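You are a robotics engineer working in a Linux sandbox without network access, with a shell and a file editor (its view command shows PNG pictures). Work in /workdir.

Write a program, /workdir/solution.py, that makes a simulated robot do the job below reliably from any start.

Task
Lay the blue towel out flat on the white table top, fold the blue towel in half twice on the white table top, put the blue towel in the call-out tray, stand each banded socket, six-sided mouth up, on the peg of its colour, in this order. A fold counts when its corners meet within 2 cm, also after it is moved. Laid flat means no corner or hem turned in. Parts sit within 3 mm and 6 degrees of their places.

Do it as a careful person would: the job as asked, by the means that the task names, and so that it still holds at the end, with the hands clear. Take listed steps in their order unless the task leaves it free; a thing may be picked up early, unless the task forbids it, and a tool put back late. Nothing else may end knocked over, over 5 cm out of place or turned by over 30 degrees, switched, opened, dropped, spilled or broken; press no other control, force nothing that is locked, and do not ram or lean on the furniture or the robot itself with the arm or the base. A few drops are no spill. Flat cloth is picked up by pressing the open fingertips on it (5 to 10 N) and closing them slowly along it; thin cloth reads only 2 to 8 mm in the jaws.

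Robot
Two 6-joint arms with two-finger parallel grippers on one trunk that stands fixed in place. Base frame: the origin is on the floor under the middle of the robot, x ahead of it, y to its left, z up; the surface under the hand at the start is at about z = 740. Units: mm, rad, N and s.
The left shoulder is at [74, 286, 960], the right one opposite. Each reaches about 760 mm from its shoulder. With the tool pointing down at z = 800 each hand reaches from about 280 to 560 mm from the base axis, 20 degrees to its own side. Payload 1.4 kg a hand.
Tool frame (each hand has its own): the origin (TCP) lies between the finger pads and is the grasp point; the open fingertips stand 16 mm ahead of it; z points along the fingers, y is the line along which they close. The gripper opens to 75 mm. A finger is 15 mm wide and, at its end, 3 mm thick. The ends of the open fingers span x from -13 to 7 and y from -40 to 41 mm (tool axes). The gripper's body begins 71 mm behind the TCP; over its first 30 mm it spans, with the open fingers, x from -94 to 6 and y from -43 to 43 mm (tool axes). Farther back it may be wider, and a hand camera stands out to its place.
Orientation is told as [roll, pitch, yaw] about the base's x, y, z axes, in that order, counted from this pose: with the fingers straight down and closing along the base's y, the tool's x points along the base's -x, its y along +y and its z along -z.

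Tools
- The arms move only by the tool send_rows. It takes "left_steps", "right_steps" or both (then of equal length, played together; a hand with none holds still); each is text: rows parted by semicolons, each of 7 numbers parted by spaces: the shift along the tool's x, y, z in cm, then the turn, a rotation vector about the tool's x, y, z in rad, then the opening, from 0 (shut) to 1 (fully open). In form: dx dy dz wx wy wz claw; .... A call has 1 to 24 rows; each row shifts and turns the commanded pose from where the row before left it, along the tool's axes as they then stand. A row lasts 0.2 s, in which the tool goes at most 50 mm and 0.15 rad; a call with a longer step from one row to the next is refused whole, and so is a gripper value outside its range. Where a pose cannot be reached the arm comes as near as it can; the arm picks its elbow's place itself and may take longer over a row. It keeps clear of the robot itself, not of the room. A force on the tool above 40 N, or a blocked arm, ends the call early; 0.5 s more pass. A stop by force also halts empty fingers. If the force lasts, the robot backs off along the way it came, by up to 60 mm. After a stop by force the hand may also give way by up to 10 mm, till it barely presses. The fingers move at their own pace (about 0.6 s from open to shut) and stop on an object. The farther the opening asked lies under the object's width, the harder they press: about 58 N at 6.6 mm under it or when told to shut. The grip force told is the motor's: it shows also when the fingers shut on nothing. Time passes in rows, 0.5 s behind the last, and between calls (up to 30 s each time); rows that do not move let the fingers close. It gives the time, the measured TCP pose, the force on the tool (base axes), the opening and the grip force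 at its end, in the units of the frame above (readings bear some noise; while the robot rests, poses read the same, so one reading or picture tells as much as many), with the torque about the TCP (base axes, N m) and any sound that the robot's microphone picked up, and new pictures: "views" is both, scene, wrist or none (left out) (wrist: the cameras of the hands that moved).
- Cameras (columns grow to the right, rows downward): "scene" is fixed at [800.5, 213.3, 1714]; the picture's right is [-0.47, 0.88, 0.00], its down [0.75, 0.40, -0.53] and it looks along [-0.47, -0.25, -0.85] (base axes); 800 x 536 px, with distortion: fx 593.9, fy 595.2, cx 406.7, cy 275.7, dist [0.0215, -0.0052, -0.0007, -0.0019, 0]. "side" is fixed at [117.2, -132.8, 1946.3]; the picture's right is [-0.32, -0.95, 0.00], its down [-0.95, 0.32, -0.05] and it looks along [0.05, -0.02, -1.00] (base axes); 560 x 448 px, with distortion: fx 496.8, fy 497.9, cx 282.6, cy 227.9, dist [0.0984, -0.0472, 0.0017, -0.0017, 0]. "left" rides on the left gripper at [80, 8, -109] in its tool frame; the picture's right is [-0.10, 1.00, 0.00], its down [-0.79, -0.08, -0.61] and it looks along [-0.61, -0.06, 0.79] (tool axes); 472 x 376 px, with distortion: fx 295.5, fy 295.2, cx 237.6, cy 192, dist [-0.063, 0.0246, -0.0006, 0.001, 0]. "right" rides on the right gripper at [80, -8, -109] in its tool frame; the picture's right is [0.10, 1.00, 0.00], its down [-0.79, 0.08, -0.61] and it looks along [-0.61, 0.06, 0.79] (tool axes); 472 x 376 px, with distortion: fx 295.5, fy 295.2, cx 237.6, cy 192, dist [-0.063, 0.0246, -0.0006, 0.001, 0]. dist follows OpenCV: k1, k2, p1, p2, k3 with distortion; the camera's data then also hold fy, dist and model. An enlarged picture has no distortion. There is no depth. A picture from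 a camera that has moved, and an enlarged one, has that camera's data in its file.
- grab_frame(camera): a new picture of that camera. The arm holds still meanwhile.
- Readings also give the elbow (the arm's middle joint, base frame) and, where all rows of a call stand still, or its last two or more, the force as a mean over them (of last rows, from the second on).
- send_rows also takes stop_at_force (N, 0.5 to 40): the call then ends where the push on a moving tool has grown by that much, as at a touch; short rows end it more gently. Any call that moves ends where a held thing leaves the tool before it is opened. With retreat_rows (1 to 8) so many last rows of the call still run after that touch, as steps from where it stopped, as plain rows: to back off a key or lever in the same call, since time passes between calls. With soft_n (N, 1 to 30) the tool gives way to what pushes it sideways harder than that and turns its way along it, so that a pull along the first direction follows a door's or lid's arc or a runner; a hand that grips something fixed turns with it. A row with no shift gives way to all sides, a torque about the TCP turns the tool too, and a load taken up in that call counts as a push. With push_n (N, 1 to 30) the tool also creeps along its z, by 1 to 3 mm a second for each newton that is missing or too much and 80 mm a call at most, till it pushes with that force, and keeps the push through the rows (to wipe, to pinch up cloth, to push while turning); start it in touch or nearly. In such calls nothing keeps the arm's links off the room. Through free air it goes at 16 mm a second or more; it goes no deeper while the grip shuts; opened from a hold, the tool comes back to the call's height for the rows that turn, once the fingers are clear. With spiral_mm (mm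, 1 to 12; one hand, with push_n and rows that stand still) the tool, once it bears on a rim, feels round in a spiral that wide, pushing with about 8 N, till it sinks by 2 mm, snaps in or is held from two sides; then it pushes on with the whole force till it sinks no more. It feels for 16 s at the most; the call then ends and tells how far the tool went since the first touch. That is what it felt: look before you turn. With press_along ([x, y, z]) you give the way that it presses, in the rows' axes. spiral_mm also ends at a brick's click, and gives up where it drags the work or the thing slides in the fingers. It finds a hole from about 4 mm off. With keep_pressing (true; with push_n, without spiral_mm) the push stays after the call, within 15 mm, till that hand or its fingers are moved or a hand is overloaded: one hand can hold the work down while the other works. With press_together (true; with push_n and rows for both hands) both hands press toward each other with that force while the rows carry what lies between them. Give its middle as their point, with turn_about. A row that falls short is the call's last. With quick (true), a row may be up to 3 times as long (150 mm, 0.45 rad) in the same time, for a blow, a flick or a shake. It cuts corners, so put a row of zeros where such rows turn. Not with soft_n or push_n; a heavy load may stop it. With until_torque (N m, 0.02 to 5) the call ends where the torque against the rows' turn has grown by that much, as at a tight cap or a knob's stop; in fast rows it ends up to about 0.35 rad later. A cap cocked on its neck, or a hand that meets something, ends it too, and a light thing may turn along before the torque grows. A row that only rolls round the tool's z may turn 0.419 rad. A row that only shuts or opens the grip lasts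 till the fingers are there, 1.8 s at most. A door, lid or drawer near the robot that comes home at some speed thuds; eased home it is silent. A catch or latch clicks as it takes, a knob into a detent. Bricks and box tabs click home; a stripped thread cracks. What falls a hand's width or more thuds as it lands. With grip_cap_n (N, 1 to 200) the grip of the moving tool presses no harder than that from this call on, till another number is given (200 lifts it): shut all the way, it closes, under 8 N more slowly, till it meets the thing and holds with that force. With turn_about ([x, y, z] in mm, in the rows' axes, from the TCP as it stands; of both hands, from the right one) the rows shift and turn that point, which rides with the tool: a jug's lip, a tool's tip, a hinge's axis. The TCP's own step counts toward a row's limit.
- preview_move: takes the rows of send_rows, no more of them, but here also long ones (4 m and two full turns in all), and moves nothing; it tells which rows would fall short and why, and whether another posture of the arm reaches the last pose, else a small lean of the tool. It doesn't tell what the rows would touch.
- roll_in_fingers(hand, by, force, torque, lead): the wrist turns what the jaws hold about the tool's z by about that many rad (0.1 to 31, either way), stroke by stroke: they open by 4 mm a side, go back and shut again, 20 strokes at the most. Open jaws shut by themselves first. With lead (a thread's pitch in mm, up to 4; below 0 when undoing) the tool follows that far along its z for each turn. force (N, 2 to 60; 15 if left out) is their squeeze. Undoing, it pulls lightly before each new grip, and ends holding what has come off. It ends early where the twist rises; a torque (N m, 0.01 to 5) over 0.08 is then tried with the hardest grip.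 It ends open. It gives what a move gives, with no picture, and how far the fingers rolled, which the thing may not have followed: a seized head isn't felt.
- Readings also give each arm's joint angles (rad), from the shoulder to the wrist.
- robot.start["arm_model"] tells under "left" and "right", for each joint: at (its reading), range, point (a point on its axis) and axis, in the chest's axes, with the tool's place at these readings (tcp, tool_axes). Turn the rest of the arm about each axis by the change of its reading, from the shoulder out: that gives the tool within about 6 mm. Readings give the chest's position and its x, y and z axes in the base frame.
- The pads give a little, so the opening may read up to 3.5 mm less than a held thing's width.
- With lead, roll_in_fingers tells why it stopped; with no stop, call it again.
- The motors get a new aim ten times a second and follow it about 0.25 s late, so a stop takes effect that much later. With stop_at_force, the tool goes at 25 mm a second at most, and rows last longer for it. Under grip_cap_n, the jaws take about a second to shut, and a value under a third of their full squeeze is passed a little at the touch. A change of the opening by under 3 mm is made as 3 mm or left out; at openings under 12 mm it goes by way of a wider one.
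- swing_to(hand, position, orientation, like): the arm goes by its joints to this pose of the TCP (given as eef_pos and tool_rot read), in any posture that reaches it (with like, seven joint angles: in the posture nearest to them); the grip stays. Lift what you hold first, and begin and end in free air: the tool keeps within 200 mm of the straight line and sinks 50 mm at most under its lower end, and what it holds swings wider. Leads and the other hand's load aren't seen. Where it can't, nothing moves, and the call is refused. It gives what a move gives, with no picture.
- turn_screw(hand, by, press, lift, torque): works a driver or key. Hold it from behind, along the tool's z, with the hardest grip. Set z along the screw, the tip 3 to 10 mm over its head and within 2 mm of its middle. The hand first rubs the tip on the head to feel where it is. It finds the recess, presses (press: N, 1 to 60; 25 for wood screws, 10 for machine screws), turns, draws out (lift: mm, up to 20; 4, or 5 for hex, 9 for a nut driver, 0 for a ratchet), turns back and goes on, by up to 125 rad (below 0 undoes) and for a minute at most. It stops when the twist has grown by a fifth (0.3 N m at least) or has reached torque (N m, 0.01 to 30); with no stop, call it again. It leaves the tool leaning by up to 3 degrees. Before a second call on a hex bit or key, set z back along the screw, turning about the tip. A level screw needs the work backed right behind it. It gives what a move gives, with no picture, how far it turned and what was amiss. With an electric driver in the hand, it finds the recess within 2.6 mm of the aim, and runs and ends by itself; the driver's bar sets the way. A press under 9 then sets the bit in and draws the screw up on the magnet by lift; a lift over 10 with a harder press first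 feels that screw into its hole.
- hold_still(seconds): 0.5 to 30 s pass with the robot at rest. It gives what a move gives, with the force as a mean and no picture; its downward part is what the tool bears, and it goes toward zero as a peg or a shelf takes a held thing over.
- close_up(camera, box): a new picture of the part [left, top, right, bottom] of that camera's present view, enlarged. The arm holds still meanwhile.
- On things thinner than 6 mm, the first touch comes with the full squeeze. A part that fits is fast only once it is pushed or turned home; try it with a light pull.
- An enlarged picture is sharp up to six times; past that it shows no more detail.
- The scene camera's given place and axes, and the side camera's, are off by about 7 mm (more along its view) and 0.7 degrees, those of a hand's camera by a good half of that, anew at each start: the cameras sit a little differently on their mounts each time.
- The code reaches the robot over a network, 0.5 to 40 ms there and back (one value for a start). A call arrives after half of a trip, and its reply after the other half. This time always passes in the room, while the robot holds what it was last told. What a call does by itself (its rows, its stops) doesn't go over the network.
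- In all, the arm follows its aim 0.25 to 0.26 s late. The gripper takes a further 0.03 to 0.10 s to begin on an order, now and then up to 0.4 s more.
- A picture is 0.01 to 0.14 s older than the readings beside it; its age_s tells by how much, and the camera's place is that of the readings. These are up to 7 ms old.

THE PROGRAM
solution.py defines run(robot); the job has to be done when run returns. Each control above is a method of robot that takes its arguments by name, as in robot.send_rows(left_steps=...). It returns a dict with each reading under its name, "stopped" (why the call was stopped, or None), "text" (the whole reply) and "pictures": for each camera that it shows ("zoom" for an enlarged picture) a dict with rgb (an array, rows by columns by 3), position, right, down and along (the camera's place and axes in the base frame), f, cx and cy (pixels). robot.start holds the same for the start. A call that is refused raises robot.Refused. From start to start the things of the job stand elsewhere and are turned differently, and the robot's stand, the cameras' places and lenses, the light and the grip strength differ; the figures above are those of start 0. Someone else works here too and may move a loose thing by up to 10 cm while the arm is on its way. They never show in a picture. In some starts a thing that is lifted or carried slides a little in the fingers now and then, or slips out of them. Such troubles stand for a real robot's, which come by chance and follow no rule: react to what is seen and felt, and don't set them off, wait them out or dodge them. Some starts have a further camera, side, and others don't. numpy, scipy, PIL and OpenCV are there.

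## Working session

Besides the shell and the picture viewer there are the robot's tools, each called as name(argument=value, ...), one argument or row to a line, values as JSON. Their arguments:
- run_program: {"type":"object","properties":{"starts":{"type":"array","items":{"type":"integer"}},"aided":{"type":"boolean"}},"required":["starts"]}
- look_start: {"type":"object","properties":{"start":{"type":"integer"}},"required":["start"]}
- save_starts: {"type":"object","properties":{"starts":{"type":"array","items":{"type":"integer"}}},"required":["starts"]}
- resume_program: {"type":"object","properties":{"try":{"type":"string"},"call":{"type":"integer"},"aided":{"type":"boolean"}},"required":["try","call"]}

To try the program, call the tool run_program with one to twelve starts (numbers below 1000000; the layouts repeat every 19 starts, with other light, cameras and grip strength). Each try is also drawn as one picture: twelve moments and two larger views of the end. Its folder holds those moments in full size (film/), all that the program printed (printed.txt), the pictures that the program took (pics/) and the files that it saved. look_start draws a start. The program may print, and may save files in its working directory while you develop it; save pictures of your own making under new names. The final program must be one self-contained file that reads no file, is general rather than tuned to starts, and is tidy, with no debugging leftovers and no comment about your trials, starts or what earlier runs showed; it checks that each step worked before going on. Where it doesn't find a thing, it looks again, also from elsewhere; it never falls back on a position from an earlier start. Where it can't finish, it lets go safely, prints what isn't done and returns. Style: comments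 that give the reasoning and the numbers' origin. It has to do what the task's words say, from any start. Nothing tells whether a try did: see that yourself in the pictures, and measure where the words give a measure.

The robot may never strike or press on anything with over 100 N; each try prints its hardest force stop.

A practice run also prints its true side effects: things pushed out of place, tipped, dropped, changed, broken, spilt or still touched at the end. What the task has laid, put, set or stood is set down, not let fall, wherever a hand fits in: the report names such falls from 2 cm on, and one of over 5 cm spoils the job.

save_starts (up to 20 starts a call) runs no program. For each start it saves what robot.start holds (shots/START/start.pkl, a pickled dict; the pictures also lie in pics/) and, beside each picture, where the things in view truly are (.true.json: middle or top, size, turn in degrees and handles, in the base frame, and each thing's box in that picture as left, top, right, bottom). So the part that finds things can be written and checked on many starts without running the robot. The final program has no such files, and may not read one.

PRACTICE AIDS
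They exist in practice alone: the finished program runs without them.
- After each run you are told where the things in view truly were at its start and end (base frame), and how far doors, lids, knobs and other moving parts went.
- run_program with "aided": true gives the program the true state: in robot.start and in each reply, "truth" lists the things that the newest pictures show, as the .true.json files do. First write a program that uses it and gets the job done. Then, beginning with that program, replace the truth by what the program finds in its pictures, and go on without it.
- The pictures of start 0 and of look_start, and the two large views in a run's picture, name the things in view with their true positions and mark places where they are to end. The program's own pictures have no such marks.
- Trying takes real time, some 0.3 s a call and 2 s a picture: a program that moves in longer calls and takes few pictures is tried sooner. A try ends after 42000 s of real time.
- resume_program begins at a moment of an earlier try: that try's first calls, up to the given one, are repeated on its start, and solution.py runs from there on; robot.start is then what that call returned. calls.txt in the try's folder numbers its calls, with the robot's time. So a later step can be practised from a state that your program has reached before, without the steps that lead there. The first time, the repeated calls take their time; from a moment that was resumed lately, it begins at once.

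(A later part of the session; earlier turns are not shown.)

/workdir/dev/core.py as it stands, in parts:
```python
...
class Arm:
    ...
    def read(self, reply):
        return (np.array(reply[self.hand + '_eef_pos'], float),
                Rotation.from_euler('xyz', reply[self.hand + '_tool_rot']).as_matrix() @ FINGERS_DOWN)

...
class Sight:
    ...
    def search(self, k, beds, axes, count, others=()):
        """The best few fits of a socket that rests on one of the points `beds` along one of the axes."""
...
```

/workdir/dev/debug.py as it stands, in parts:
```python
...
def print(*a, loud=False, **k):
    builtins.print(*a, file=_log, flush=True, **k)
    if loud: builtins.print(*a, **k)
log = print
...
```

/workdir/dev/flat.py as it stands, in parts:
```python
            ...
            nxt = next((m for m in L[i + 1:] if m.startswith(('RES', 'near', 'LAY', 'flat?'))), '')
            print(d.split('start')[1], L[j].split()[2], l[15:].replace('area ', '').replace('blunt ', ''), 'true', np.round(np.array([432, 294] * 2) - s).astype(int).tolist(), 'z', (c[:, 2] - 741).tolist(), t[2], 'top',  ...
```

```bash
cd /workdir/dev; cat lay4.py; cat debug.py; cat p46.py; cat p32.py
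```

```text
"""one line a start: each lay's kind and the area that it left; near flat also true face (g/B), believed turn, flaws"""
import sys, glob, re, pickle, numpy as np
for d in sorted(glob.glob('/workdir/runs/%s_start*' % sys.argv[1]), key=lambda d: int(d.split('start')[1])):
    if len(sys.argv) > 2 and d.split('start')[1] not in sys.argv[2:]: continue
    L = open(d + '/log.txt').read().split('\n'); kind = '-'; out = []; air = ''
    lane = pickle.load(open(d + '/state.pkl', 'rb'))['lane']; A = np.array([lane['side'], lane['out']])
    for i, l in enumerate(L):
        if l.startswith('     towel'): c = np.array(eval(l.split()[1]), float)
        if l.startswith('lowest'): air = 'A'
        if l.startswith('LAY'): kind = air + l.split()[1][0] + ('X' if l.split()[2] in ('None', 'False') else ''); air = ''
        if l.startswith('pressed corner'): kind = 'p'
        if l.startswith('RES state'): out.append('S' + l[9]); kind = '-'
        if l.startswith('flat?'):
            a = l.split(); s = '%s%.0f' % (kind, 100 * float(a[5]))
            if float(a[5]) > 0.85:
                nl = int(np.argmax(((c - c.mean(0)) @ A.T) @ (-1, -1)))
                s += '(%s%s %s %s)' % ('gB'[nl % 2], {'True': 'T', 'False': 'F', 'None': '?'}[a[9]], a[3][1:-1], a[7][1:-1])
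            out.append(s); kind = 'w'
    print(d.split('start')[1] + ':', ' '.join(out))


# ---- dev only ----
import time, pickle
from itertools import islice
from scipy.optimize import linear_sum_assignment
np.set_printoptions(suppress=True, linewidth=200)
def fmt(a, n=0):
    a = np.round(np.asarray(a, float), n)
    return str((a.astype(int) if n == 0 else a).tolist()).replace(' ', '')
import builtins
_log = open('log.txt', 'w') if __name__ != 'offline' else None
def print(*a, loud=False, **k):
    builtins.print(*a, file=_log, flush=True, **k)
    if loud: builtins.print(*a, **k)
log = print
class Dbg:
    cal = None
    truth = {}; n = 0; verbose = True; views = []; t0 = time.time(); rig = None
_call = Rig.call
def _dcall(self, control, **a):
    t = time.time(); r = _call(self, control, **a); Dbg.n += 1; Dbg.rig = self
    for th in r.get('truth') or []:
        Dbg.truth[th['name'] + ('_bay' if th['name'] == 'call-out tray' and 'top' in th else '')] = th
    if control == 'send_rows' and (Dbg.verbose or r['stopped']):
        hs = [h for h in HANDS if h + '_steps' in a]
        print('  #%d t%.0f' % (Dbg.n, r['clock']), 'r%d' % (a[hs[0] + '_steps'].count(';') + 1), ' | '.join('%s %s F%s o%.1f g%.0f' % (h[0], fmt(self.tip(h)), fmt(r[h + '_force']), r[h + '_opening'], r[h + '_gripper_force']) for h in hs), (r['stopped'] or '')[:110])
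    return r
Rig.call = _dcall
def _keep(f):
    def g(self, name, *a):
        v = f(self, name, *a)
        Dbg.views.append(dict(n=Dbg.n, name=name, p=v.p, R=v.R, pic={k: x for k, x in v.picture.items() if k != 'rgb'}, poses={h: self.pose(h) for h in HANDS}, truth=dict(Dbg.truth), corners=true_corners(False) if Dbg.cal and Dbg.cal.rail and 'call-out tray_bay' in Dbg.truth else None, opening={h: self.opening(h) for h in HANDS}))
        v.n = Dbg.n; cv2.imwrite('v%03d_%s.jpg' % (Dbg.n, name), v.rgb[..., ::-1], [cv2.IMWRITE_JPEG_QUALITY, 93, cv2.IMWRITE_JPEG_SAMPLING_FACTOR, cv2.IMWRITE_JPEG_SAMPLING_FACTOR_444])
        pickle.dump(Dbg.views, open('views.pkl', 'wb'))
        return v
    return g
Rig.look = _keep(Rig.look); Rig.look_at = _keep(Rig.look_at)
def true_corners(show=True):
    t = Dbg.truth.get('blue towel')
    if t is None: return None
    c = mine(t['own_corners'])
    if show: print('     towel', fmt(c), t['lies_open'], 'top', t['top_z'], 'apart', fmt(sorted(np.linalg.norm(c[i] - c[j]) for i in range(4) for j in range(i)), 0)[1:-1].split(',')[1::4])
    return c
def mine(p):
    T = Dbg.truth['call-out tray_bay']; Q = rot([0, 0, np.radians(T['yaw'] + 90)])
    return Dbg.cal.rail.place((np.asarray(p, float) - T['top']) @ Q + BAY_CENTRE)
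_ci = Calibration.__init__
def _dci(self, rig):
    _ci(self, rig); Dbg.cal = self
    for th in rig.robot.start.get('truth') or []:
        Dbg.truth[th['name'] + ('_bay' if th['name'] == 'call-out tray' and 'top' in th else '')] = th
Calibration.__init__ = _dci
def save_state(rig, cal, **more):
    pickle.dump(dict(arms={h: (a.error, a.mount) for h, a in rig.arms.items()}, fixed={n: (v.picture, v.p, v.R) for n, v in rig.fixed.items()},
        lenses={n: v.picture for n, v in rig.lenses.items()}, rail=(*cal.rail.origin[:2], cal.rail.yaw), truth=Dbg.truth, **more), open('state.pkl', 'wb'))
def load_state(robot, path, n=0):
    s = pickle.load(open(path, 'rb'))
    rig = Rig.__new__(Rig); rig.robot = robot; rig.reply = robot.start; rig.arms = {}; rig.at_rest = False
    for h in HANDS:
        a = Arm.__new__(Arm); a.hand = h; a.error, a.mount = s['arms'][h]; rig.arms[h] = a
    rig.fixed = {n: View(*v) for n, v in s['fixed'].items()}; rig.lenses = {n: View(p) for n, p in s['lenses'].items()}
    if 'left_opening' in robot.start:
        rig.jaws = {h: 0.0 if robot.start[h + '_gripper_force'] > 3 else min(75.0, robot.start[h + '_opening']) for h in HANDS}
    Dbg.truth.update(s.get('truth', {})); cal = Calibration(rig); cal.rail = Rail(*s['rail']); Dbg.n = n; Dbg.rig = rig
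    pickle.dump(s, open('state.pkl', 'wb'))
    return rig, cal, s
def restore(robot):
    """Claims the first queued experiment whose moment matches the clock."""
    import glob, os
    for f in sorted(glob.glob('/workdir/tmp/queue/*.pkl')):
        q = pickle.load(open(f, 'rb'))
        t = float(open('/workdir/runs/%s/calls.txt' % q['run']).read().split('\n')[q['call'] - 1].split()[1])
        if abs(t - robot.start['clock']) < 0.11:
            try: os.rename(f, f + '.done')
            except OSError: continue
            break
    else: raise SystemExit('nothing queued')
    rig, cal, s = load_state(robot, '/workdir/runs/%s/state.pkl' % q['run'], q['call'])
    shop = Shop.__new__(Shop); shop.rig, shop.rail = rig, cal.rail; rig.ground = shop.ground
    shop.edge = TableEdge.__new__(TableEdge); vars(shop.edge).update(s['edge'])
    shop.lane = Lane.__new__(Lane); vars(shop.lane).update(s['lane']); shop.sockets = {COLOURS.index(k) if isinstance(k, str) else k: p for k, p in s['sockets'].items()}; shop.bay_filling = 0.0
    print('EXP', q, loud=True); Q.update(q)
    return rig, shop, q
def true_sockets(): return {COLOURS.index(k.split()[0]): mine(t['centre']) for k, t in Dbg.truth.items() if 'socket' in k}
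def check_sockets(s):
    if not Dbg.truth: return
    T = true_sockets()
    print('   err', ' '.join('%s %s t%d' % (COLOURS[k][:3], fmt(s.places[k] - T[k]) if k in s.places else 'MISSING', Dbg.truth[COLOURS[k] + ' banded socket']['tilt']) for k in T if k not in s.places or np.linalg.norm(s.places[k] - T[k]) > 5 or Dbg.truth[COLOURS[k] + ' banded socket']['tilt'] > 5))
def check_one(k, centre):
    if Dbg.truth: print('   true', fmt(true_sockets()[k] - centre, 1), 't%d' % Dbg.truth[COLOURS[k] + ' banded socket']['tilt'], '#%d' % Dbg.n)
def check_held(k, move):
    if Dbg.truth: print('   would end off by', fmt(true_sockets()[k] + move - Dbg.cal.rail.place(PEGS[k]) - 15 * UP, 1))
_sv = Cloth.survey
def _dsv(self, **k):
    o = _sv(self, **k); print('survey at', Dbg.n, len(o)); true_corners(); return o
Cloth.survey = _dsv
Q = {}
def snap(t, what, bed=None):
    rig = t.rig; c = np.mean([rig.tip(h) for h in HANDS if t.holds(h)] or [t.middle], 0)
    rig.look_at('scene', [at_height(c, z) + (x, y, 0) for x in (-150, 150) for y in (-200, 200) for z in (740, 880)])
    Dbg.bed = bed = bed or getattr(Dbg, 'bed', None); c = true_corners(False)
    if bed is None or c is None: print('SNAP', what, Dbg.n, end=''); return true_corners()
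    A = np.array([bed.along, bed.out, UP]); f = lambda p: fmt((p - bed.corner) @ A.T)
    print('SNAP', what, Dbg.n, f(c), ' '.join('%s%s o%.1f' % (h[0], f(rig.tip(h)), rig.opening(h)) for h in HANDS if dist(rig.tip(h), rig.parked(h)[0]) > 40), 'gap %.0f' % rig.arm_gap({}), loud=Q.get('loud', False))
def guarded(f):
    import traceback
    def g(robot):
        try: f(robot)
        except Exception: traceback.print_exc(file=_log); print('CRASH', ' '.join(traceback.format_exc().split('\n')[-5:])[-300:], loud=True)
    return g
def metrics(what, t):
    c = true_corners(False)
    if c is None: return print('RES %-6s' % what, 't%.0f #%d' % (t.rig.reply['clock'], Dbg.n), loud=True)
    D = np.linalg.norm(c[:, None] - c, axis=-1)
    print('RES %-6s' % what, 't%.0f #%d' % (t.rig.reply['clock'], Dbg.n), 'open', Dbg.truth['blue towel']['lies_open'], 'd01 %.0f d23 %.0f d03 %.0f d12 %.0f d02 %.0f d13 %.0f' % (D[0, 1], D[2, 3], D[0, 3], D[1, 2], D[0, 2], D[1, 3]))
    return D
def fold_data(t, state):
    metrics('state%d' % state, t); rig = t.rig
    if state >= 2 and Dbg.truth and Q.get('data'):
        for name in rig.fixed: rig.look_at(name, [t.middle + (x, y, 0) for x in (-150, 150) for y in (-150, 150)])
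        c = true_corners(False)
        if np.ptp(c, axis=0).max() < 60:
            c = c.mean(0); hand = min(HANDS, key=lambda h: dist(c, SHOULDER[h])); yaw = heading(c - SHOULDER[hand])
            rig.move({hand: rig.way_to(hand, *rig.within_reach(hand, c + 90 * UP + 20 * toward(yaw), aim(yaw, 0.3)))}, speed=240, rest=1)
            rig.look_at(hand, c + 60 * BOX); rig.park()
        print('fold data till', Dbg.n)

_mosaic = mosaic
def mosaic(plan, pieces):
    v = _mosaic(plan, pieces); cv2.imwrite('m%04d.jpg' % Dbg.n, np.nan_to_num(v.rgb)[..., ::-1].astype(np.uint8)); return v
_run = run
_T = Towel.__init__
def _dT(self, shop):
    save_state(shop.rig, Dbg.cal, edge=vars(shop.edge), lane=vars(shop.lane), sockets=shop.sockets); print('towel begins at', Dbg.n, 't%.0f' % shop.rig.reply['clock'], 'lane', fmt(shop.lane.origin), fmt(shop.lane.out, 2), shop.lane.depth)
    Dbg.verbose = True; Dbg.shop = shop; _T(self, shop)
Towel.__init__ = _dT
_L = Laying.lay_out
def _dL(self, anew):
    o = _L(self, anew); metrics('flat', self); return o
Laying.lay_out = _dL
STOP_AT = 1300
_oot = Shop.out_of_time
Shop.out_of_time = lambda self, share=1.0: share > 0.6 and self.rig.reply['clock'] > STOP_AT
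Sockets.stand_all = lambda self: []
@guarded
def run(robot):
    if round(float(robot.start['pictures']['scene']['position'][0]), 1) in [833.1, 693.9, 1014.3]:
        robot.start['pictures'].pop('side', None); print('NO SIDE', loud=True)
    _run(robot); Dbg.rig.look('scene')
    print('RES end t%.0f' % Dbg.rig.reply['clock'], 'wall %.0f' % (time.time() - Dbg.t0), loud=True)
_run = run
_T = Towel.__init__
def _dT(self, shop):
    save_state(shop.rig, Dbg.cal, edge=vars(shop.edge), lane=vars(shop.lane), sockets=shop.sockets); print('towel begins at', Dbg.n, 't%.0f' % shop.rig.reply['clock'], 'lane', fmt(shop.lane.origin), fmt(shop.lane.out, 2), shop.lane.depth)
    Dbg.verbose = True; Dbg.shop = shop; _T(self, shop)
Towel.__init__ = _dT
_L = Laying.lay_out
def _dL(self, anew):
    o = _L(self, anew); metrics('flat', self); return o
Laying.lay_out = _dL
@guarded
def run(robot):
    global TIME_LIMIT
    TIME_LIMIT = 3600
    if round(float(robot.start['pictures']['scene']['position'][0]), 1) in [833.1, 693.9, 1014.3]:
        robot.start['pictures'].pop('side', None); print('NO SIDE', 'side' in robot.start['pictures'], loud=True)
    _run(robot); Dbg.rig.look('scene')
    print('RES end t%.0f' % Dbg.rig.reply['clock'], 'cpu %.0f' % time.process_time(), 'wall %.0f' % (time.time() - Dbg.t0), loud=True)
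```

```bash
cd /workdir/dev; for r in 130 131 147; do echo == $r; python3 lay4.py $r; done
```

```text
== 130
== 131
40: -17 Ao24 Ao38 Ao72 i101(BT -9,-1,-4,1 0,0,1,5) o78 i98(gT -9,-1,-8,22 4,2,3,4) o77 i101(BT -9,3,-6,3 1,1,0,2) o78 i101(gT -8,-1,-9,6 2,3,3,2) o78 i97(BT -9,2,-8,28 2,1,1,3)
42: -18 Ao72 i97(BT 6,26,-9,-8 13,11,11,2) o63 i98(gF -10,19,-8,0 2,16,3,2) w101(gF -10,4,-7,4 1,14,4,7) w101(gF -10,3,-2,3 1,13,1,6) o64 o68 i91(gF 2,31,-11,40 4,20,4,6) w91(gF 2,30,-10,40 4,20,4,6) o60 o63 i100(gF -1,4,-15,4 1,13,2,2) o72
47: -18 Ao28 Ao44 oX40 oX40 oX40 oX46 oX39 oX43 oX30 oX29 oX44 oX30 oX33 oX46 oX46 oX44
50: -18 Ao27 AoX54 Ao37 Ao31 Ao27 AoX39 AoX28 AoX35 AoX27
57: -20 Ao51 i97(BT -1,0,-1,21 2,2,5,2) o71 i99(gF 1,8,0,3 1,9,2,4) p99(gF 0,7,0,3 1,7,2,4) S1 S2 -27 AoX44 AoX30 AoX36 AoX52 AoX47 Ao69 i88(BF 3,29,3,23 13,1,5,3) w99(BT -2,2,5,5 13,0,5,1) o62
60: -19 Ao62 o69 i100(gF -1,0,3,4 0,2,2,3) S1 S2 S3
66: -17 AoX37 AoX42 Ao48 Ao69 i99(gF 2,8,2,1 1,16,5,2) p99(gF 2,5,2,1 1,16,4,2) o61 o62 i100(gF -5,3,3,6 1,13,0,13) p100(gF -1,2,3,4 0,12,0,10) S1 S2 S3
71: -20 AoX37 Ao61 o72 i98(gF 0,1,6,9 1,2,1,1) S1 S2 S3
72: -20 Ao71 i101(BT -4,1,5,-2 11,2,6,2) o70 i101(gF -4,-1,-3,-1 1,2,3,2) S1 S2 S3
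81: -16 Ao57 i64 o40 AoX26 Ao68 o70 o73 i99(gF 2,2,1,2 0,12,6,14) p100(gF 2,2,0,1 1,6,5,10) S1 S2 S3
83: -18 AoX34 AoX44 Ao61 i100(BT -1,4,4,0 16,2,12,4) o62 i89(gF 13,35,1,17 4,4,5,13) w91(gF 8,28,1,16 2,7,5,14) w91(gF 8,29,1,16 2,7,5,14) o48 o54 i95(gF 1,1,6,33 4,13,3,11) w95(gF 1,1,6,32 3,14,3,11) oX95(gF 1,1,7,32 3,13,3,11) oX95(gF 1,1,7,32 3,14,3,11) Ao63 i82 o53 o70 i88(BF 3,16,4,38 3,5,12,2) w88(BF 1,21,7,40 3,4,13,1)
89: -22 Ao61 i99(BT -3,5,7,1 1,2,5,1) o59 i85(gF 1,53,-1,41 4,3,6,3) o54 o59 i85 o57 o63
== 147
38: -20 AoX37 Ao34 Ao55 i99(BT 4,6,3,1 2,3,9,1) o69 i97(gF 5,13,2,2 1,6,2,4) w99(gF 0,6,1,2 1,6,2,4) S1 S2 S3
40: -17 AoX47 Ao62 i101(gT -10,2,-7,6 2,1,4,2) o76 i103(BF -12,-2,-11,5 1,2,1,1) S1 S2 -27 AoX23 AoX35 Ao73
41: -20 Ao68 i100(gT 1,2,-1,0 2,2,5,2) o68 i99(BF 13,0,0,2 2,4,2,5) w99(BF 13,0,0,2 2,4,3,5) oX99(BT 13,0,0,2 3,4,2,5) o69 oX69 Ao56 i74 o58 o77 i98(gF 0,23,0,0 1,3,1,1) w99(gF -2,12,1,0 1,2,1,1) i92(gF 5,22,-1,19 5,4,1,1) w92(gF 5,22,0,20 5,4,1,1) i93(gF -5,34,0,10 6,2,2,1) w93(gF -5,34,0,10 6,2,2,1) Ao68 o56
43: -16 AoX53 Ao64 i98(BT 3,4,3,9 4,2,11,4) o72 i93(gF 1,43,0,3 2,6,4,6) w98(gF -1,17,0,0 1,4,3,6) w98(gF -1,17,0,0 1,3,3,6) i93(gF 11,1,-1,4 4,8,2,7) w93(gF 10,1,-1,4 4,8,3,6) i83 o57 o70 i94(gF 4,9,2,9 5,12,2,8) w94(gF 4,9,2,10 5,12,2,8) o73 o32 AoX34 Ao64 o61
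44: -19 AoX41 Ao50 i67 o35 Ao37 AoX34 Ao62 i100(BF -2,1,5,1 0,3,1,6) S1 S2 S3
47: -18 AoX37 Ao70 i96(gT -8,6,-7,5 5,5,4,5) o69 i97(BF -6,5,-12,9 7,3,2,7) w99(BT -4,0,-7,5 5,1,3,7) o67 i95(gF 3,3,-5,21 5,1,4,2) w103(gF -6,-2,-9,5 4,0,3,2) S1 S2 S3 -25 AoX27
48: -19 AoX56 AoX26 AoX57 Ao68 i94(BF 2,7,4,9 5,4,19,2) o69 i99(gF 7,1,-4,1 1,10,3,4) p99(gF 7,0,-4,1 1,3,4,4) S1 S2 S3
49: -24 Ao58 i96(BT -1,28,-1,2 0,4,5,1) o61 i79 o49 o34 AoX39 Ao32 AoX32 Ao57 i92(BF 1,31,0,14 12,5,23,3) o74
50: -18 Ao48 i68 o39 Ao48 i40 Ao64 o68 i96(gT 3,2,0,23 1,3,3,4) o56 i82 o62 o68 i88(BF 0,50,-3,18 8,1,1,1) w88(BF 0,50,-3,18 8,1,1,2) i77
57: -20 Ao67 i100(BT -3,2,2,0 1,2,6,3) o74 i88(gF 2,55,-2,22 0,4,4,3) w88(gF 1,55,-2,23 1,5,4,3) i93(gF 8,43,0,3 0,5,2,3) w98(gF -1,17,-1,0 1,3,2,3) w98(gF -1,17,-1,0 0,3,2,3) i83 o54 o55 i72 o55 o60 i88(gF 18,57,-1,2 2,1,4,5) w89(gF 13,54,0,4 1,0,3,5) w89(gF 13,53,0,4 1,1,3,5) AoX35 Ao73 i95(BF -1,28,2,3 14,2,7,3)
83: -18 AoX30 Ao63 i94(BF 6,6,4,9 6,1,12,4) w100(BT -2,3,6,0 1,1,12,4) o61 i85 o44 AoX27 AoX36 Ao42 oX42 Ao57 i90(gF 17,59,2,4 4,7,5,2) w90(gF 19,59,2,4 4,6,5,2) o70 i84
89: -22 Ao32 Ao60 o60 i83 o59 i88(gF 21,65,0,4 2,7,3,2) w89(gF 13,59,0,3 1,7,2,2) o48 i60 oX60 Ao65 i91(BF 16,6,6,49 8,1,6,5) w91(BF 15,6,6,49 9,1,7,5) i69 o48 o32Traceback (most recent call last):
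  File "/workdir/dev/lay4.py", line 5, in <module>
    L = open(d + '/log.txt').read().split('\n'); kind = '-'; out = []; air = ''
        ~~~~^^^^^^^^^^^^^^^^
FileNotFoundError: [Errno 2] No such file or directory: '/workdir/runs/130_start40/log.txt'
```

```bash
cd /workdir/runs; for r in 113 115 124 126 130 131 147; do d=$(ls -d ${r}_* 2>/dev/null | head -1); echo $r $d $(ls $d | head -8 | tr '\n' ' '); done; ls | wc -l; cat ../dev/s2.py; cat ../dev/s3.py; cat ../dev/s4.py
```

```text
113 113_start0 calls.txt log.txt printed.txt solution.py views.pkl
115 115_start11 calls.txt log.txt previews.pkl printed.txt solution.py
124 124_start19 calls.txt film.png log.txt printed.txt solution.py state.pkl views.pkl
126 126_start40
130 130_start40
131 131_start40 calls.txt film film.png log.txt m0049.jpg m0052.jpg m0058.jpg m0061.jpg
147 147_start38 calls.txt film film.png log.txt pics printed.txt solution.py state.pkl
306
"""second folds: correction by the hand camera against what the halves did"""
import glob, re, sys, numpy as np
for run in sys.argv[1:]:
  for d in sorted(glob.glob('/workdir/runs/%s_start*' % run)):
    try: L = open(d + '/log.txt').read().split('\n')
    except OSError: continue
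    for l in L:
        if l.startswith('fold2'): a = np.radians(float(l.split()[2])); A = np.array([[np.cos(a), np.sin(a)], [-np.sin(a), np.cos(a)]]); S = []; lean = l.split()[3]
        if l.startswith('as_seen') and 'S' in dir(): S.append(eval(l.split()[1]))
        if l.startswith('SNAP scooped') and len(S) == 2: c0 = np.array(eval(l.split()[3])); t0 = eval(l.split()[4][1:])
        if l.startswith('SNAP turned'):
            c1 = np.array(eval(l.split()[3])); t1 = eval(l.split()[4][1:]); low = c0[:, 0] > 200; f = lambda v: ','.join('%3.0f' % x for x in v)
            txt = '%s corr R %s L %s s%+.3f | bottom moved %s | top-bottom %s (before %.0f) tip %s' % (d[-11:], f(A @ S[0][:2]), f(A @ S[1][:2]), S[0][3], f((c1 - c0)[low].mean(0)[:2]), f((c1[~low].mean(0) - c1[low].mean(0))[:2]), c0[~low, 1].mean() - c0[low, 1].mean(), f(t1[:2]))
        if l.startswith('RES state2'): print(txt, 'max', max(map(int, l.split()[7::2])))
"""inward lays, per side: hem ahead of the tip and side length when down > spread > at the survey"""
import sys, glob, re, pickle, numpy as np
for run in sys.argv[1:]:
  tot = []
  for d in sorted(glob.glob('/workdir/runs/%s_start*' % run)):
    L = open(d + '/log.txt').read().split('\n'); lane = pickle.load(open(d + '/state.pkl', 'rb'))['lane']; tips = {}; cur = None; out = []
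    for l in L:
        if l.startswith('  #'):
            for h, p in re.findall(r'([lr]) (\[[-\d,]+\]) F', l): tips[h] = np.array(eval(p), float)
        m = re.search(r'towel (\[\[\S+\]\])', l)
        if not m: continue
        c = np.array(eval(m.group(1)), float)
        if l.startswith('SNAP down'):
            k = [int(np.linalg.norm(c - tips[h], axis=1).argmin()) for h in 'lr']; ahead = [(tips[h] - c[j]) @ lane['out'] for h, j in zip('lr', k)]; cur = []
        if cur is not None:
            cur.append([np.linalg.norm(c[j] - c[j ^ 1]) for j in k])
            if not l.startswith('SNAP'):
                out.append('|'.join('%.0f:' % ahead[s] + '>'.join('%.0f' % x[s] for x in cur) for s in (0, 1)))
                tot += [(s, ahead[s], cur[0][s], cur[-1][s]) for s in (0, 1)]; cur = None
    print(d[-11:], '  '.join(out))
  T = np.array(tot)
  for s in (0, 1):
    g = T[(T[:, 0] == s) & (T[:, 2] > 220) & (T[:, 2] < 255)]; print(run, 'lr'[s], 'good when down', len(g), 'of', (T[:, 0] == s).sum(), 'opened', (g[:, 3] > 280).sum())
"""right hand in inward lays: pinches used, corner against the tip when hung / over / down, outcome"""
import sys, glob, re, pickle, numpy as np
rows = []
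for run in sys.argv[1:]:
  for d in sorted(glob.glob('/workdir/runs/%s_start*' % run)):
    L = open(d + '/log.txt').read().split('\n'); lane = pickle.load(open(d + '/state.pkl', 'rb'))['lane']; tips = {}; cur = None; A = np.array([lane['out'], lane['side'], [0, 0, 1]]); f = lambda v: ','.join('%.0f' % x for x in v); presses = []
    for l in L:
        if l.startswith('  #'):
            for h, p, o in re.findall(r'([lr]) (\[[-\d,]+\]) F\S+ o([\d.]+)', l):
                tips[h] = np.array(eval(p), float)
                if h == 'r': op = o
                if h == 'r' and ' r8 r ' in l and float(o) > 40 and tips[h][2] < 760: presses.append((tips[h], o))
        if l.startswith('near hem'): presses = []; c0 = c
        m = re.search(r'towel (\[\[\S+\]\])', l)
        if not m: continue
        c = np.array(eval(m.group(1)), float)
        if l.startswith('SNAP over') and presses:
            j = int(np.linalg.norm(c - tips['r'], axis=1).argmin()); cur = '%s:%s pinch%d %s o%s over %s far %.0f' % (d[-11:], l.split()[2], len(presses), f(A @ (c0[j] - presses[-1][0])), op, f(A @ (c[j] - tips['r'])), (A @ (c[j ^ 1] - tips['r']))[0])
        elif cur and l.startswith('SNAP down'): cur += ' down %s' % f(A @ (c[j] - tips['r'])); s = np.linalg.norm(c[j] - c[j ^ 1])
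        elif cur and not l.startswith('SNAP'):
            if s > 180: rows.append((s, cur + ' %.0f>%.0f' % (s, np.linalg.norm(c[j] - c[j ^ 1]))))
            cur = None
for s, r in sorted(rows): print(r.replace('_start', '/'))
```

```bash
cd /workdir/dev; cat > s5.py <<'EOF'
"""accepted flat states: true face, corner heights, blunt; spreads after fold 1/2/tray"""
import glob, re, sys, pickle, numpy as np
for run in sys.argv[1:]:
  for d in sorted(glob.glob('/workdir/runs/%s_start*' % run)):
    try: L = open(d + '/log.txt').read().split('\n')
    except OSError: continue
    out = None; txt = ''; fl = ''
    for l in L:
        if l.startswith('towel begins'):
            out = np.array(eval(l.split()[7])); side = np.cross(out, [0, 0, 1]); A = np.array([side, out])
        m = re.search(r'towel (\[\[\S+\]\])', l)
        if m: c = np.array(eval(m.group(1)), float)
        if l.startswith('flat?'): fl = l
        if l.startswith('RES flat') and out is not None:
            if txt: print(txt)
            q = (c - c.mean(0)) @ A.T
            order = [int(np.argmax(q @ w)) for w in ((-1, -1), (1, -1), (1, 1), (-1, 1))]
            txt = '%s %s z%s %s |' % (d[-11:], 'gB'[order[0] % 2], (c[order, 2] - c[:, 2].min()).astype(int), ' '.join(re.findall(r'\[\S+\]', fl)))
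        if l.startswith('RES state') and txt:
            D = np.linalg.norm(c[:, None] - c, axis=-1)
            if l[9] == '1': txt += ' S1 %.0f,%.0f' % (D[order[0], order[3]], D[order[1], order[2]])
            else:
                i, j = np.unravel_index(D.argmax(), D.shape); N = ['NL', 'NR', 'FR', 'FL']
                txt += ' S%s %.0f(%s-%s dz%.0f)' % (l[9], D.max(), N[order.index(i)], N[order.index(j)], abs(c[i, 2] - c[j, 2]))
    if txt: print(txt)
EOF
python3 s5.py 113 115 124 126 130 131 147; ls ../runs/126_start4* ../runs/130_start4* | head -30
```

```text
113_start11 B z[0 0 0 0] [-2,3,4,-1] [2,1,6,3] | S1 5,13 S2 16(NL-NR dz3) S3 34(FL-NL dz2)
113_start12 B z[21  0  0  5] [-2,8,1,0] [10,3,4,2] | S1 31,9 S2 35(FL-NL dz21) S3 42(FL-NL dz21)
113_start16 B z[ 0  0 24  0] [-3,2,1,-2] [1,2,7,3] | S1 29,33 S2 28(FL-NL dz18) S3 24(FL-NL dz15)
113_start16 B z[13  0 12  0] [0,5,5,1] [11,1,4,5] | S1 31,19 S2 32(FL-NL dz16) S3 31(FL-NL dz14)
113_start17 B z[0 3 0 0] [3,3,-1,1] [2,2,7,5] | S1 2,9 S2 18(FR-FL dz1) S3 16(FR-FL dz1)
/113_start2 B z[16  0  7  5] [-2,0,3,1] [7,2,3,3] | S1 9,15 S2 25(NR-NL dz18) S3 33(NR-NL dz19)
/113_start3 B z[0 0 8 0] [5,0,0,5] [6,2,4,3] | S1 5,13 S2 21(FR-FL dz1) S3 14(FR-FL dz1)
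/113_start4 g z[ 0 16  4  0] [-3,0,-2,0] [0,3,1,1] | S0 518(NL-FR dz1)
/113_start4 g z[ 0 15  7 19] [-2,2,4,4] [0,2,1,5] | S1 21,10 S2 15(NL-NR dz4) S3 12(NL-NR dz5)
/113_start5 g z[0 1 2 0] [1,-1,-3,0] [1,2,2,3] | S1 5,4 S2 6(NR-NL dz6) S3 5(NR-NL dz5)
/113_start7 g z[ 1  0  0 14] [-2,2,2,3] [1,3,3,9] | S1 20,6 S2 13(NR-NL dz4) S3 10(NR-NL dz5)
/113_start9 B z[0 0 6 0] [-4,0,4,0] [1,1,6,3] | S1 4,14 S1 4,14 S1 4,14 S1 4,14
/113_start9 g z[4 0 0 9] [-3,-1,2,0] [1,2,2,7] | S1 15,5 S2 13(NR-NL dz8) S3 11(NR-NL dz8)
124_start19 g z[1 0 0 0] [1,10,-1,-1] [1,11,3,4] | S1 5,18 S2 16(NR-NL dz9) S3 15(NR-NL dz10)
124_start20 g z[0 0 5 0] [-3,8,-1,0] [0,6,1,4] | S1 5,10 S2 17(NL-NR dz4) S3 13(NL-NR dz4)
124_start25 g z[3 0 0 0] [-1,0,0,1] [2,2,3,2] | S1 6,4 S2 7(NR-NL dz7) S3 5(NR-NL dz5)
124_start27 g z[0 0 0 0] [1,1,1,4] [1,3,3,2] | S1 6,6 S2 18(NL-NR dz8) S3 14(NL-NR dz9)
124_start29 g z[2 0 0 0] [-2,8,-4,0] [1,2,4,3] | S1 7,3 S2 14(NR-NL dz6) S3 12(NR-NL dz6)
124_start30 g z[2 7 0 8] [0,1,3,4] [1,1,2,7] | S1 15,5 S2 15(NR-NL dz9) S3 15(NR-NL dz10)
124_start32 g z[0 5 2 0] [-4,9,0,2] [1,7,3,3] | S1 48,6 S2 20(NL-NR dz20) S3 18(NL-NR dz15)
124_start33 g z[ 0  0 11  0] [-3,2,2,1] [1,4,2,1] | S1 5,5 S2 9(NL-NR dz6) S3 9(NL-NR dz6)
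124_start36 g z[0 0 0 0] [-5,5,-4,1] [1,2,2,6] | S1 3,7 S2 8(NL-NR dz5) S3 6(NL-NR dz5)
124_start37 B z[0 0 8 0] [-5,2,-2,0] [1,2,2,1] | S1 8,11 S2 24(FR-NL dz3)
124_start37 B z[21  0 10  2] [-4,4,-1,-1] [12,1,0,1] | S1 46,14 S2 60(FL-NL dz16) S3 70(FL-NL dz13)
131_start57 g z[0 0 0 0] [0,7,0,3] [1,7,2,4] | S1 8,11 S2 28(NR-NL dz3)
131_start60 g z[0 0 0 6] [-1,0,3,4] [0,2,2,3] | S1 11,4 S2 9(NR-NL dz5) S3 10(NR-NL dz6)
131_start66 g z[0 0 4 9] [-1,2,3,4] [0,12,0,10] | S1 14,11 S2 14(NL-NR dz6) S3 14(NL-NR dz5)
131_start71 g z[1 0 0 0] [0,1,6,9] [1,2,1,1] | S1 8,7 S2 10(NR-NL dz5) S3 7(NR-NL dz5)
131_start72 g z[0 0 1 0] [-4,-1,-3,-1] [1,2,3,2] | S1 7,5 S2 14(NL-NR dz7) S3 13(NL-NR dz9)
131_start81 g z[ 6  9  0 14] [2,2,0,1] [1,6,5,10] | S1 22,1 S2 18(NR-NL dz7) S3 17(NR-NL dz10)
147_start38 g z[ 0 13  5  0] [0,6,1,2] [1,6,2,4] | S1 8,11 S2 13(NL-NR dz5) S3 12(NL-NR dz5)
147_start40 B z[3 0 0 0] [-12,-2,-11,5] [1,2,1,1] | S1 6,8 S2 16(FL-NL dz2)
147_start44 B z[0 0 0 0] [-2,1,5,1] [0,3,1,6] | S1 4,9 S2 22(FL-FR dz9) S3 17(FL-FR dz9)
147_start47 g z[2 0 0 2] [-6,-2,-9,5] [4,0,3,2] | S1 11,7 S2 15(FR-FL dz1) S3 14(FR-FL dz1)
147_start48 g z[ 0 16  2  0] [7,0,-4,1] [1,3,4,4] | S1 8,32 S2 35(NL-NR dz6) S3 9(NL-NR dz5)
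../runs/126_start40:

../runs/126_start41:

../runs/126_start42:

../runs/126_start43:

../runs/126_start45:

../runs/126_start47:

../runs/126_start48:

../runs/126_start49:

../runs/130_start40:

../runs/130_start42:

../runs/130_start47:
```

```bash
cd /workdir/dev; cat > s6.py <<'EOF'
"""corner pair vectors (along, out) after each step"""
import glob, re, sys, pickle, numpy as np
rows = []
for run in sys.argv[1:]:
  for d in sorted(glob.glob('/workdir/runs/%s_start*' % run)):
    try: L = open(d + '/log.txt').read().split('\n')
    except OSError: continue
    out = None; txt = ''; f = lambda v: '%3.0f,%3.0f' % tuple(v)
    for l in L:
        if l.startswith('towel begins'):
            out = np.array(eval(l.split()[7])); side = np.cross(out, [0, 0, 1]); A = np.array([side, out])
        m = re.search(r'towel (\[\[\S+\]\])', l)
        if m: c = np.array(eval(m.group(1)), float)
        if l.startswith('RES flat') and out is not None:
            if txt: rows.append(txt)
            q = (c - c.mean(0)) @ A.T
            NL, NR, FR, FL = [int(np.argmax(q @ w)) for w in ((-1, -1), (1, -1), (1, 1), (-1, 1))]
            txt = '%s %s zNL%2d diag%4.0f |' % ('gB'[NL % 2], d[-11:].replace('_start', '/').rjust(7), c[NL, 2] - c[:, 2].min(), np.linalg.norm(c[NL] - c[FR]) - np.linalg.norm(c[NR] - c[FL]))
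        if l.startswith('RES state') and txt:
            if l[9] == '1':
                a = c[NR] + c[FR] - c[NL] - c[FL]; a[2] = 0; a /= np.linalg.norm(a); B = np.array([a, np.cross([0, 0, 1], a)])
                txt += ' S1 FL-NL %s FR-NR %s' % (f(B @ (c[FL] - c[NL])), f(B @ (c[FR] - c[NR])))
            elif l[9] != '0': txt += ' | S%s NL-NR %s FL-FR %s' % (l[9], f(B @ (c[NL] - c[NR])), f(B @ (c[FL] - c[FR]))) if l[9] == '2' else ' | S3 %.0f %.0f' % (np.linalg.norm(c[NL] - c[NR]), np.linalg.norm(c[FL] - c[FR]))
    if txt: rows.append(txt)
print('\n'.join(sorted(rows)))
EOF
python3 s6.py 113 124 131 147
```

```text
B  /113/2 zNL16 diag  -6 | S1 FL-NL   2,  6 FR-NR  -7,  8 | S2 NL-NR -11, 13 FL-FR  10,  3 | S3 33 8
B  /113/3 zNL 0 diag -16 | S1 FL-NL  -4,  2 FR-NR  -8,  5 | S2 NL-NR   5, 11 FL-FR  21,  2 | S3 9 14
B  /113/9 zNL 0 diag  -6 | S1 FL-NL  -3, -2 FR-NR -11,  5 S1 FL-NL  -3, -2 FR-NR -11,  5 S1 FL-NL  -3, -2 FR-NR -11,  5 S1 FL-NL  -3, -2 FR-NR -11,  5
B  113/11 zNL 0 diag  -8 | S1 FL-NL  -2,  4 FR-NR -10,  9 | S2 NL-NR  -9, 13 FL-FR  15,  3 | S3 29 15
B  113/12 zNL21 diag  -9 | S1 FL-NL -18, 25 FR-NR  -5,  8 | S2 NL-NR -20,  7 FL-FR  11,  6 | S3 39 5
B  113/16 zNL 0 diag -22 | S1 FL-NL -25, 16 FR-NR -21, -3 | S2 NL-NR  -7,  8 FL-FR  21,  6 | S3 21 16
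B  113/16 zNL13 diag -21 | S1 FL-NL -22, 22 FR-NR -13,  5 | S2 NL-NR -21,  7 FL-FR  13,  9 | S3 26 15
B  113/17 zNL 0 diag -11 | S1 FL-NL  -1, -2 FR-NR  -9,  2 | S2 NL-NR   0,  5 FL-FR  18, -2 | S3 5 16
B  124/37 zNL 0 diag   1 | S1 FL-NL   2,  8 FR-NR  -3,  5 | S2 NL-NR -12, 18 FL-FR  -6, 15
B  124/37 zNL21 diag -30 | S1 FL-NL -25, 39 FR-NR  -7, 11 | S2 NL-NR -46,-17 FL-FR  31, 15 | S3 69 27
B  147/40 zNL 3 diag  -1 | S1 FL-NL  -1,  6 FR-NR  -1,  8 | S2 NL-NR  -2, 10 FL-FR  14, -3
B  147/44 zNL 0 diag   5 | S1 FL-NL   3,  2 FR-NR  -2,  8 | S2 NL-NR   1,  9 FL-FR  15,-12 | S3 9 17
g  /113/4 zNL 0 diag  15 |
g  /113/4 zNL 0 diag  18 | S1 FL-NL   7,  2 FR-NR   1,  7 | S2 NL-NR   3, 14 FL-FR  -2,  2 | S3 12 2
g  /113/5 zNL 0 diag   5 | S1 FL-NL   3,  3 FR-NR  -0,  2 | S2 NL-NR  -1, -1 FL-FR  -3, -1 | S3 5 2
g  /113/7 zNL 1 diag  16 | S1 FL-NL  12,  8 FR-NR   5,  3 | S2 NL-NR  10,  8 FL-FR  -0,  1 | S3 10 3
g  /113/9 zNL 4 diag  17 | S1 FL-NL  10,  1 FR-NR   2,  5 | S2 NL-NR   2, 10 FL-FR  -5,  3 | S3 11 2
g  124/19 zNL 1 diag  38 | S1 FL-NL   5,  2 FR-NR   5, 17 | S2 NL-NR  10,  9 FL-FR   7,  1 | S3 15 8
g  124/20 zNL 0 diag  12 | S1 FL-NL   5, -0 FR-NR   6,  5 | S2 NL-NR   7, 15 FL-FR   3, -4 | S3 13 4
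g  124/25 zNL 3 diag   4 | S1 FL-NL   4,  5 FR-NR   3,  3 | S2 NL-NR   1,  2 FL-FR  -1, -1 | S3 5 2
g  124/27 zNL 0 diag   8 | S1 FL-NL   2,  6 FR-NR   1,  6 | S2 NL-NR   1, 16 FL-FR  -2,  6 | S3 14 8
g  124/29 zNL 2 diag  11 | S1 FL-NL   7,  3 FR-NR   3,  0 | S2 NL-NR  13,  1 FL-FR   4, -2 | S3 12 5
g  124/30 zNL 2 diag  20 | S1 FL-NL  10,  4 FR-NR   4,  2 | S2 NL-NR   0, 12 FL-FR  -6,  5 | S3 15 4
g  124/32 zNL 0 diag   9 | S1 FL-NL   9, 47 FR-NR   4, -0 | S2 NL-NR   3,  3 FL-FR  -6,  6 | S3 18 14
g  124/33 zNL 0 diag  -4 | S1 FL-NL   1,  5 FR-NR  -0,  3 | S2 NL-NR   4,  6 FL-FR   6,  1 | S3 9 5
g  124/36 zNL 0 diag   2 | S1 FL-NL   3,  1 FR-NR  -4,  4 | S2 NL-NR  -2,  6 FL-FR   2,  2 | S3 6 3
g  131/57 zNL 0 diag  21 | S1 FL-NL   7,  3 FR-NR   6,  9 | S2 NL-NR   6, 27 FL-FR  -1, 16
g  131/60 zNL 0 diag  13 | S1 FL-NL   7,  5 FR-NR   3,  3 | S2 NL-NR   6, -3 FL-FR  -0, -6 | S3 10 7
g  131/66 zNL 0 diag  36 | S1 FL-NL   7, -2 FR-NR   2,  8 | S2 NL-NR   8, 10 FL-FR   2,  1 | S3 14 5
g  131/71 zNL 1 diag   9 | S1 FL-NL   4,  7 FR-NR   4,  6 | S2 NL-NR   8,  2 FL-FR   3, -4 | S3 7 4
g  131/72 zNL 0 diag   6 | S1 FL-NL   6,  3 FR-NR   3,  2 | S2 NL-NR  10, -6 FL-FR   4, -9 | S3 13 11
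g  131/81 zNL 6 diag  18 | S1 FL-NL  10, -6 FR-NR   1, -0 | S2 NL-NR  14, -8 FL-FR   9, -9 | S3 17 13
g  147/38 zNL 0 diag  19 | S1 FL-NL   7,  3 FR-NR   4,  7 | S2 NL-NR  10,  6 FL-FR   1,  2 | S3 12 2
g  147/47 zNL 2 diag   0 | S1 FL-NL   0,  7 FR-NR  -3,  6 | S2 NL-NR   3,  2 FL-FR  12, -9 | S3 10 14
g  147/48 zNL 0 diag  24 | S1 FL-NL   8,  1 FR-NR  21, 23 | S2 NL-NR  26, 24 FL-FR   1, -4 | S3 9 5
```

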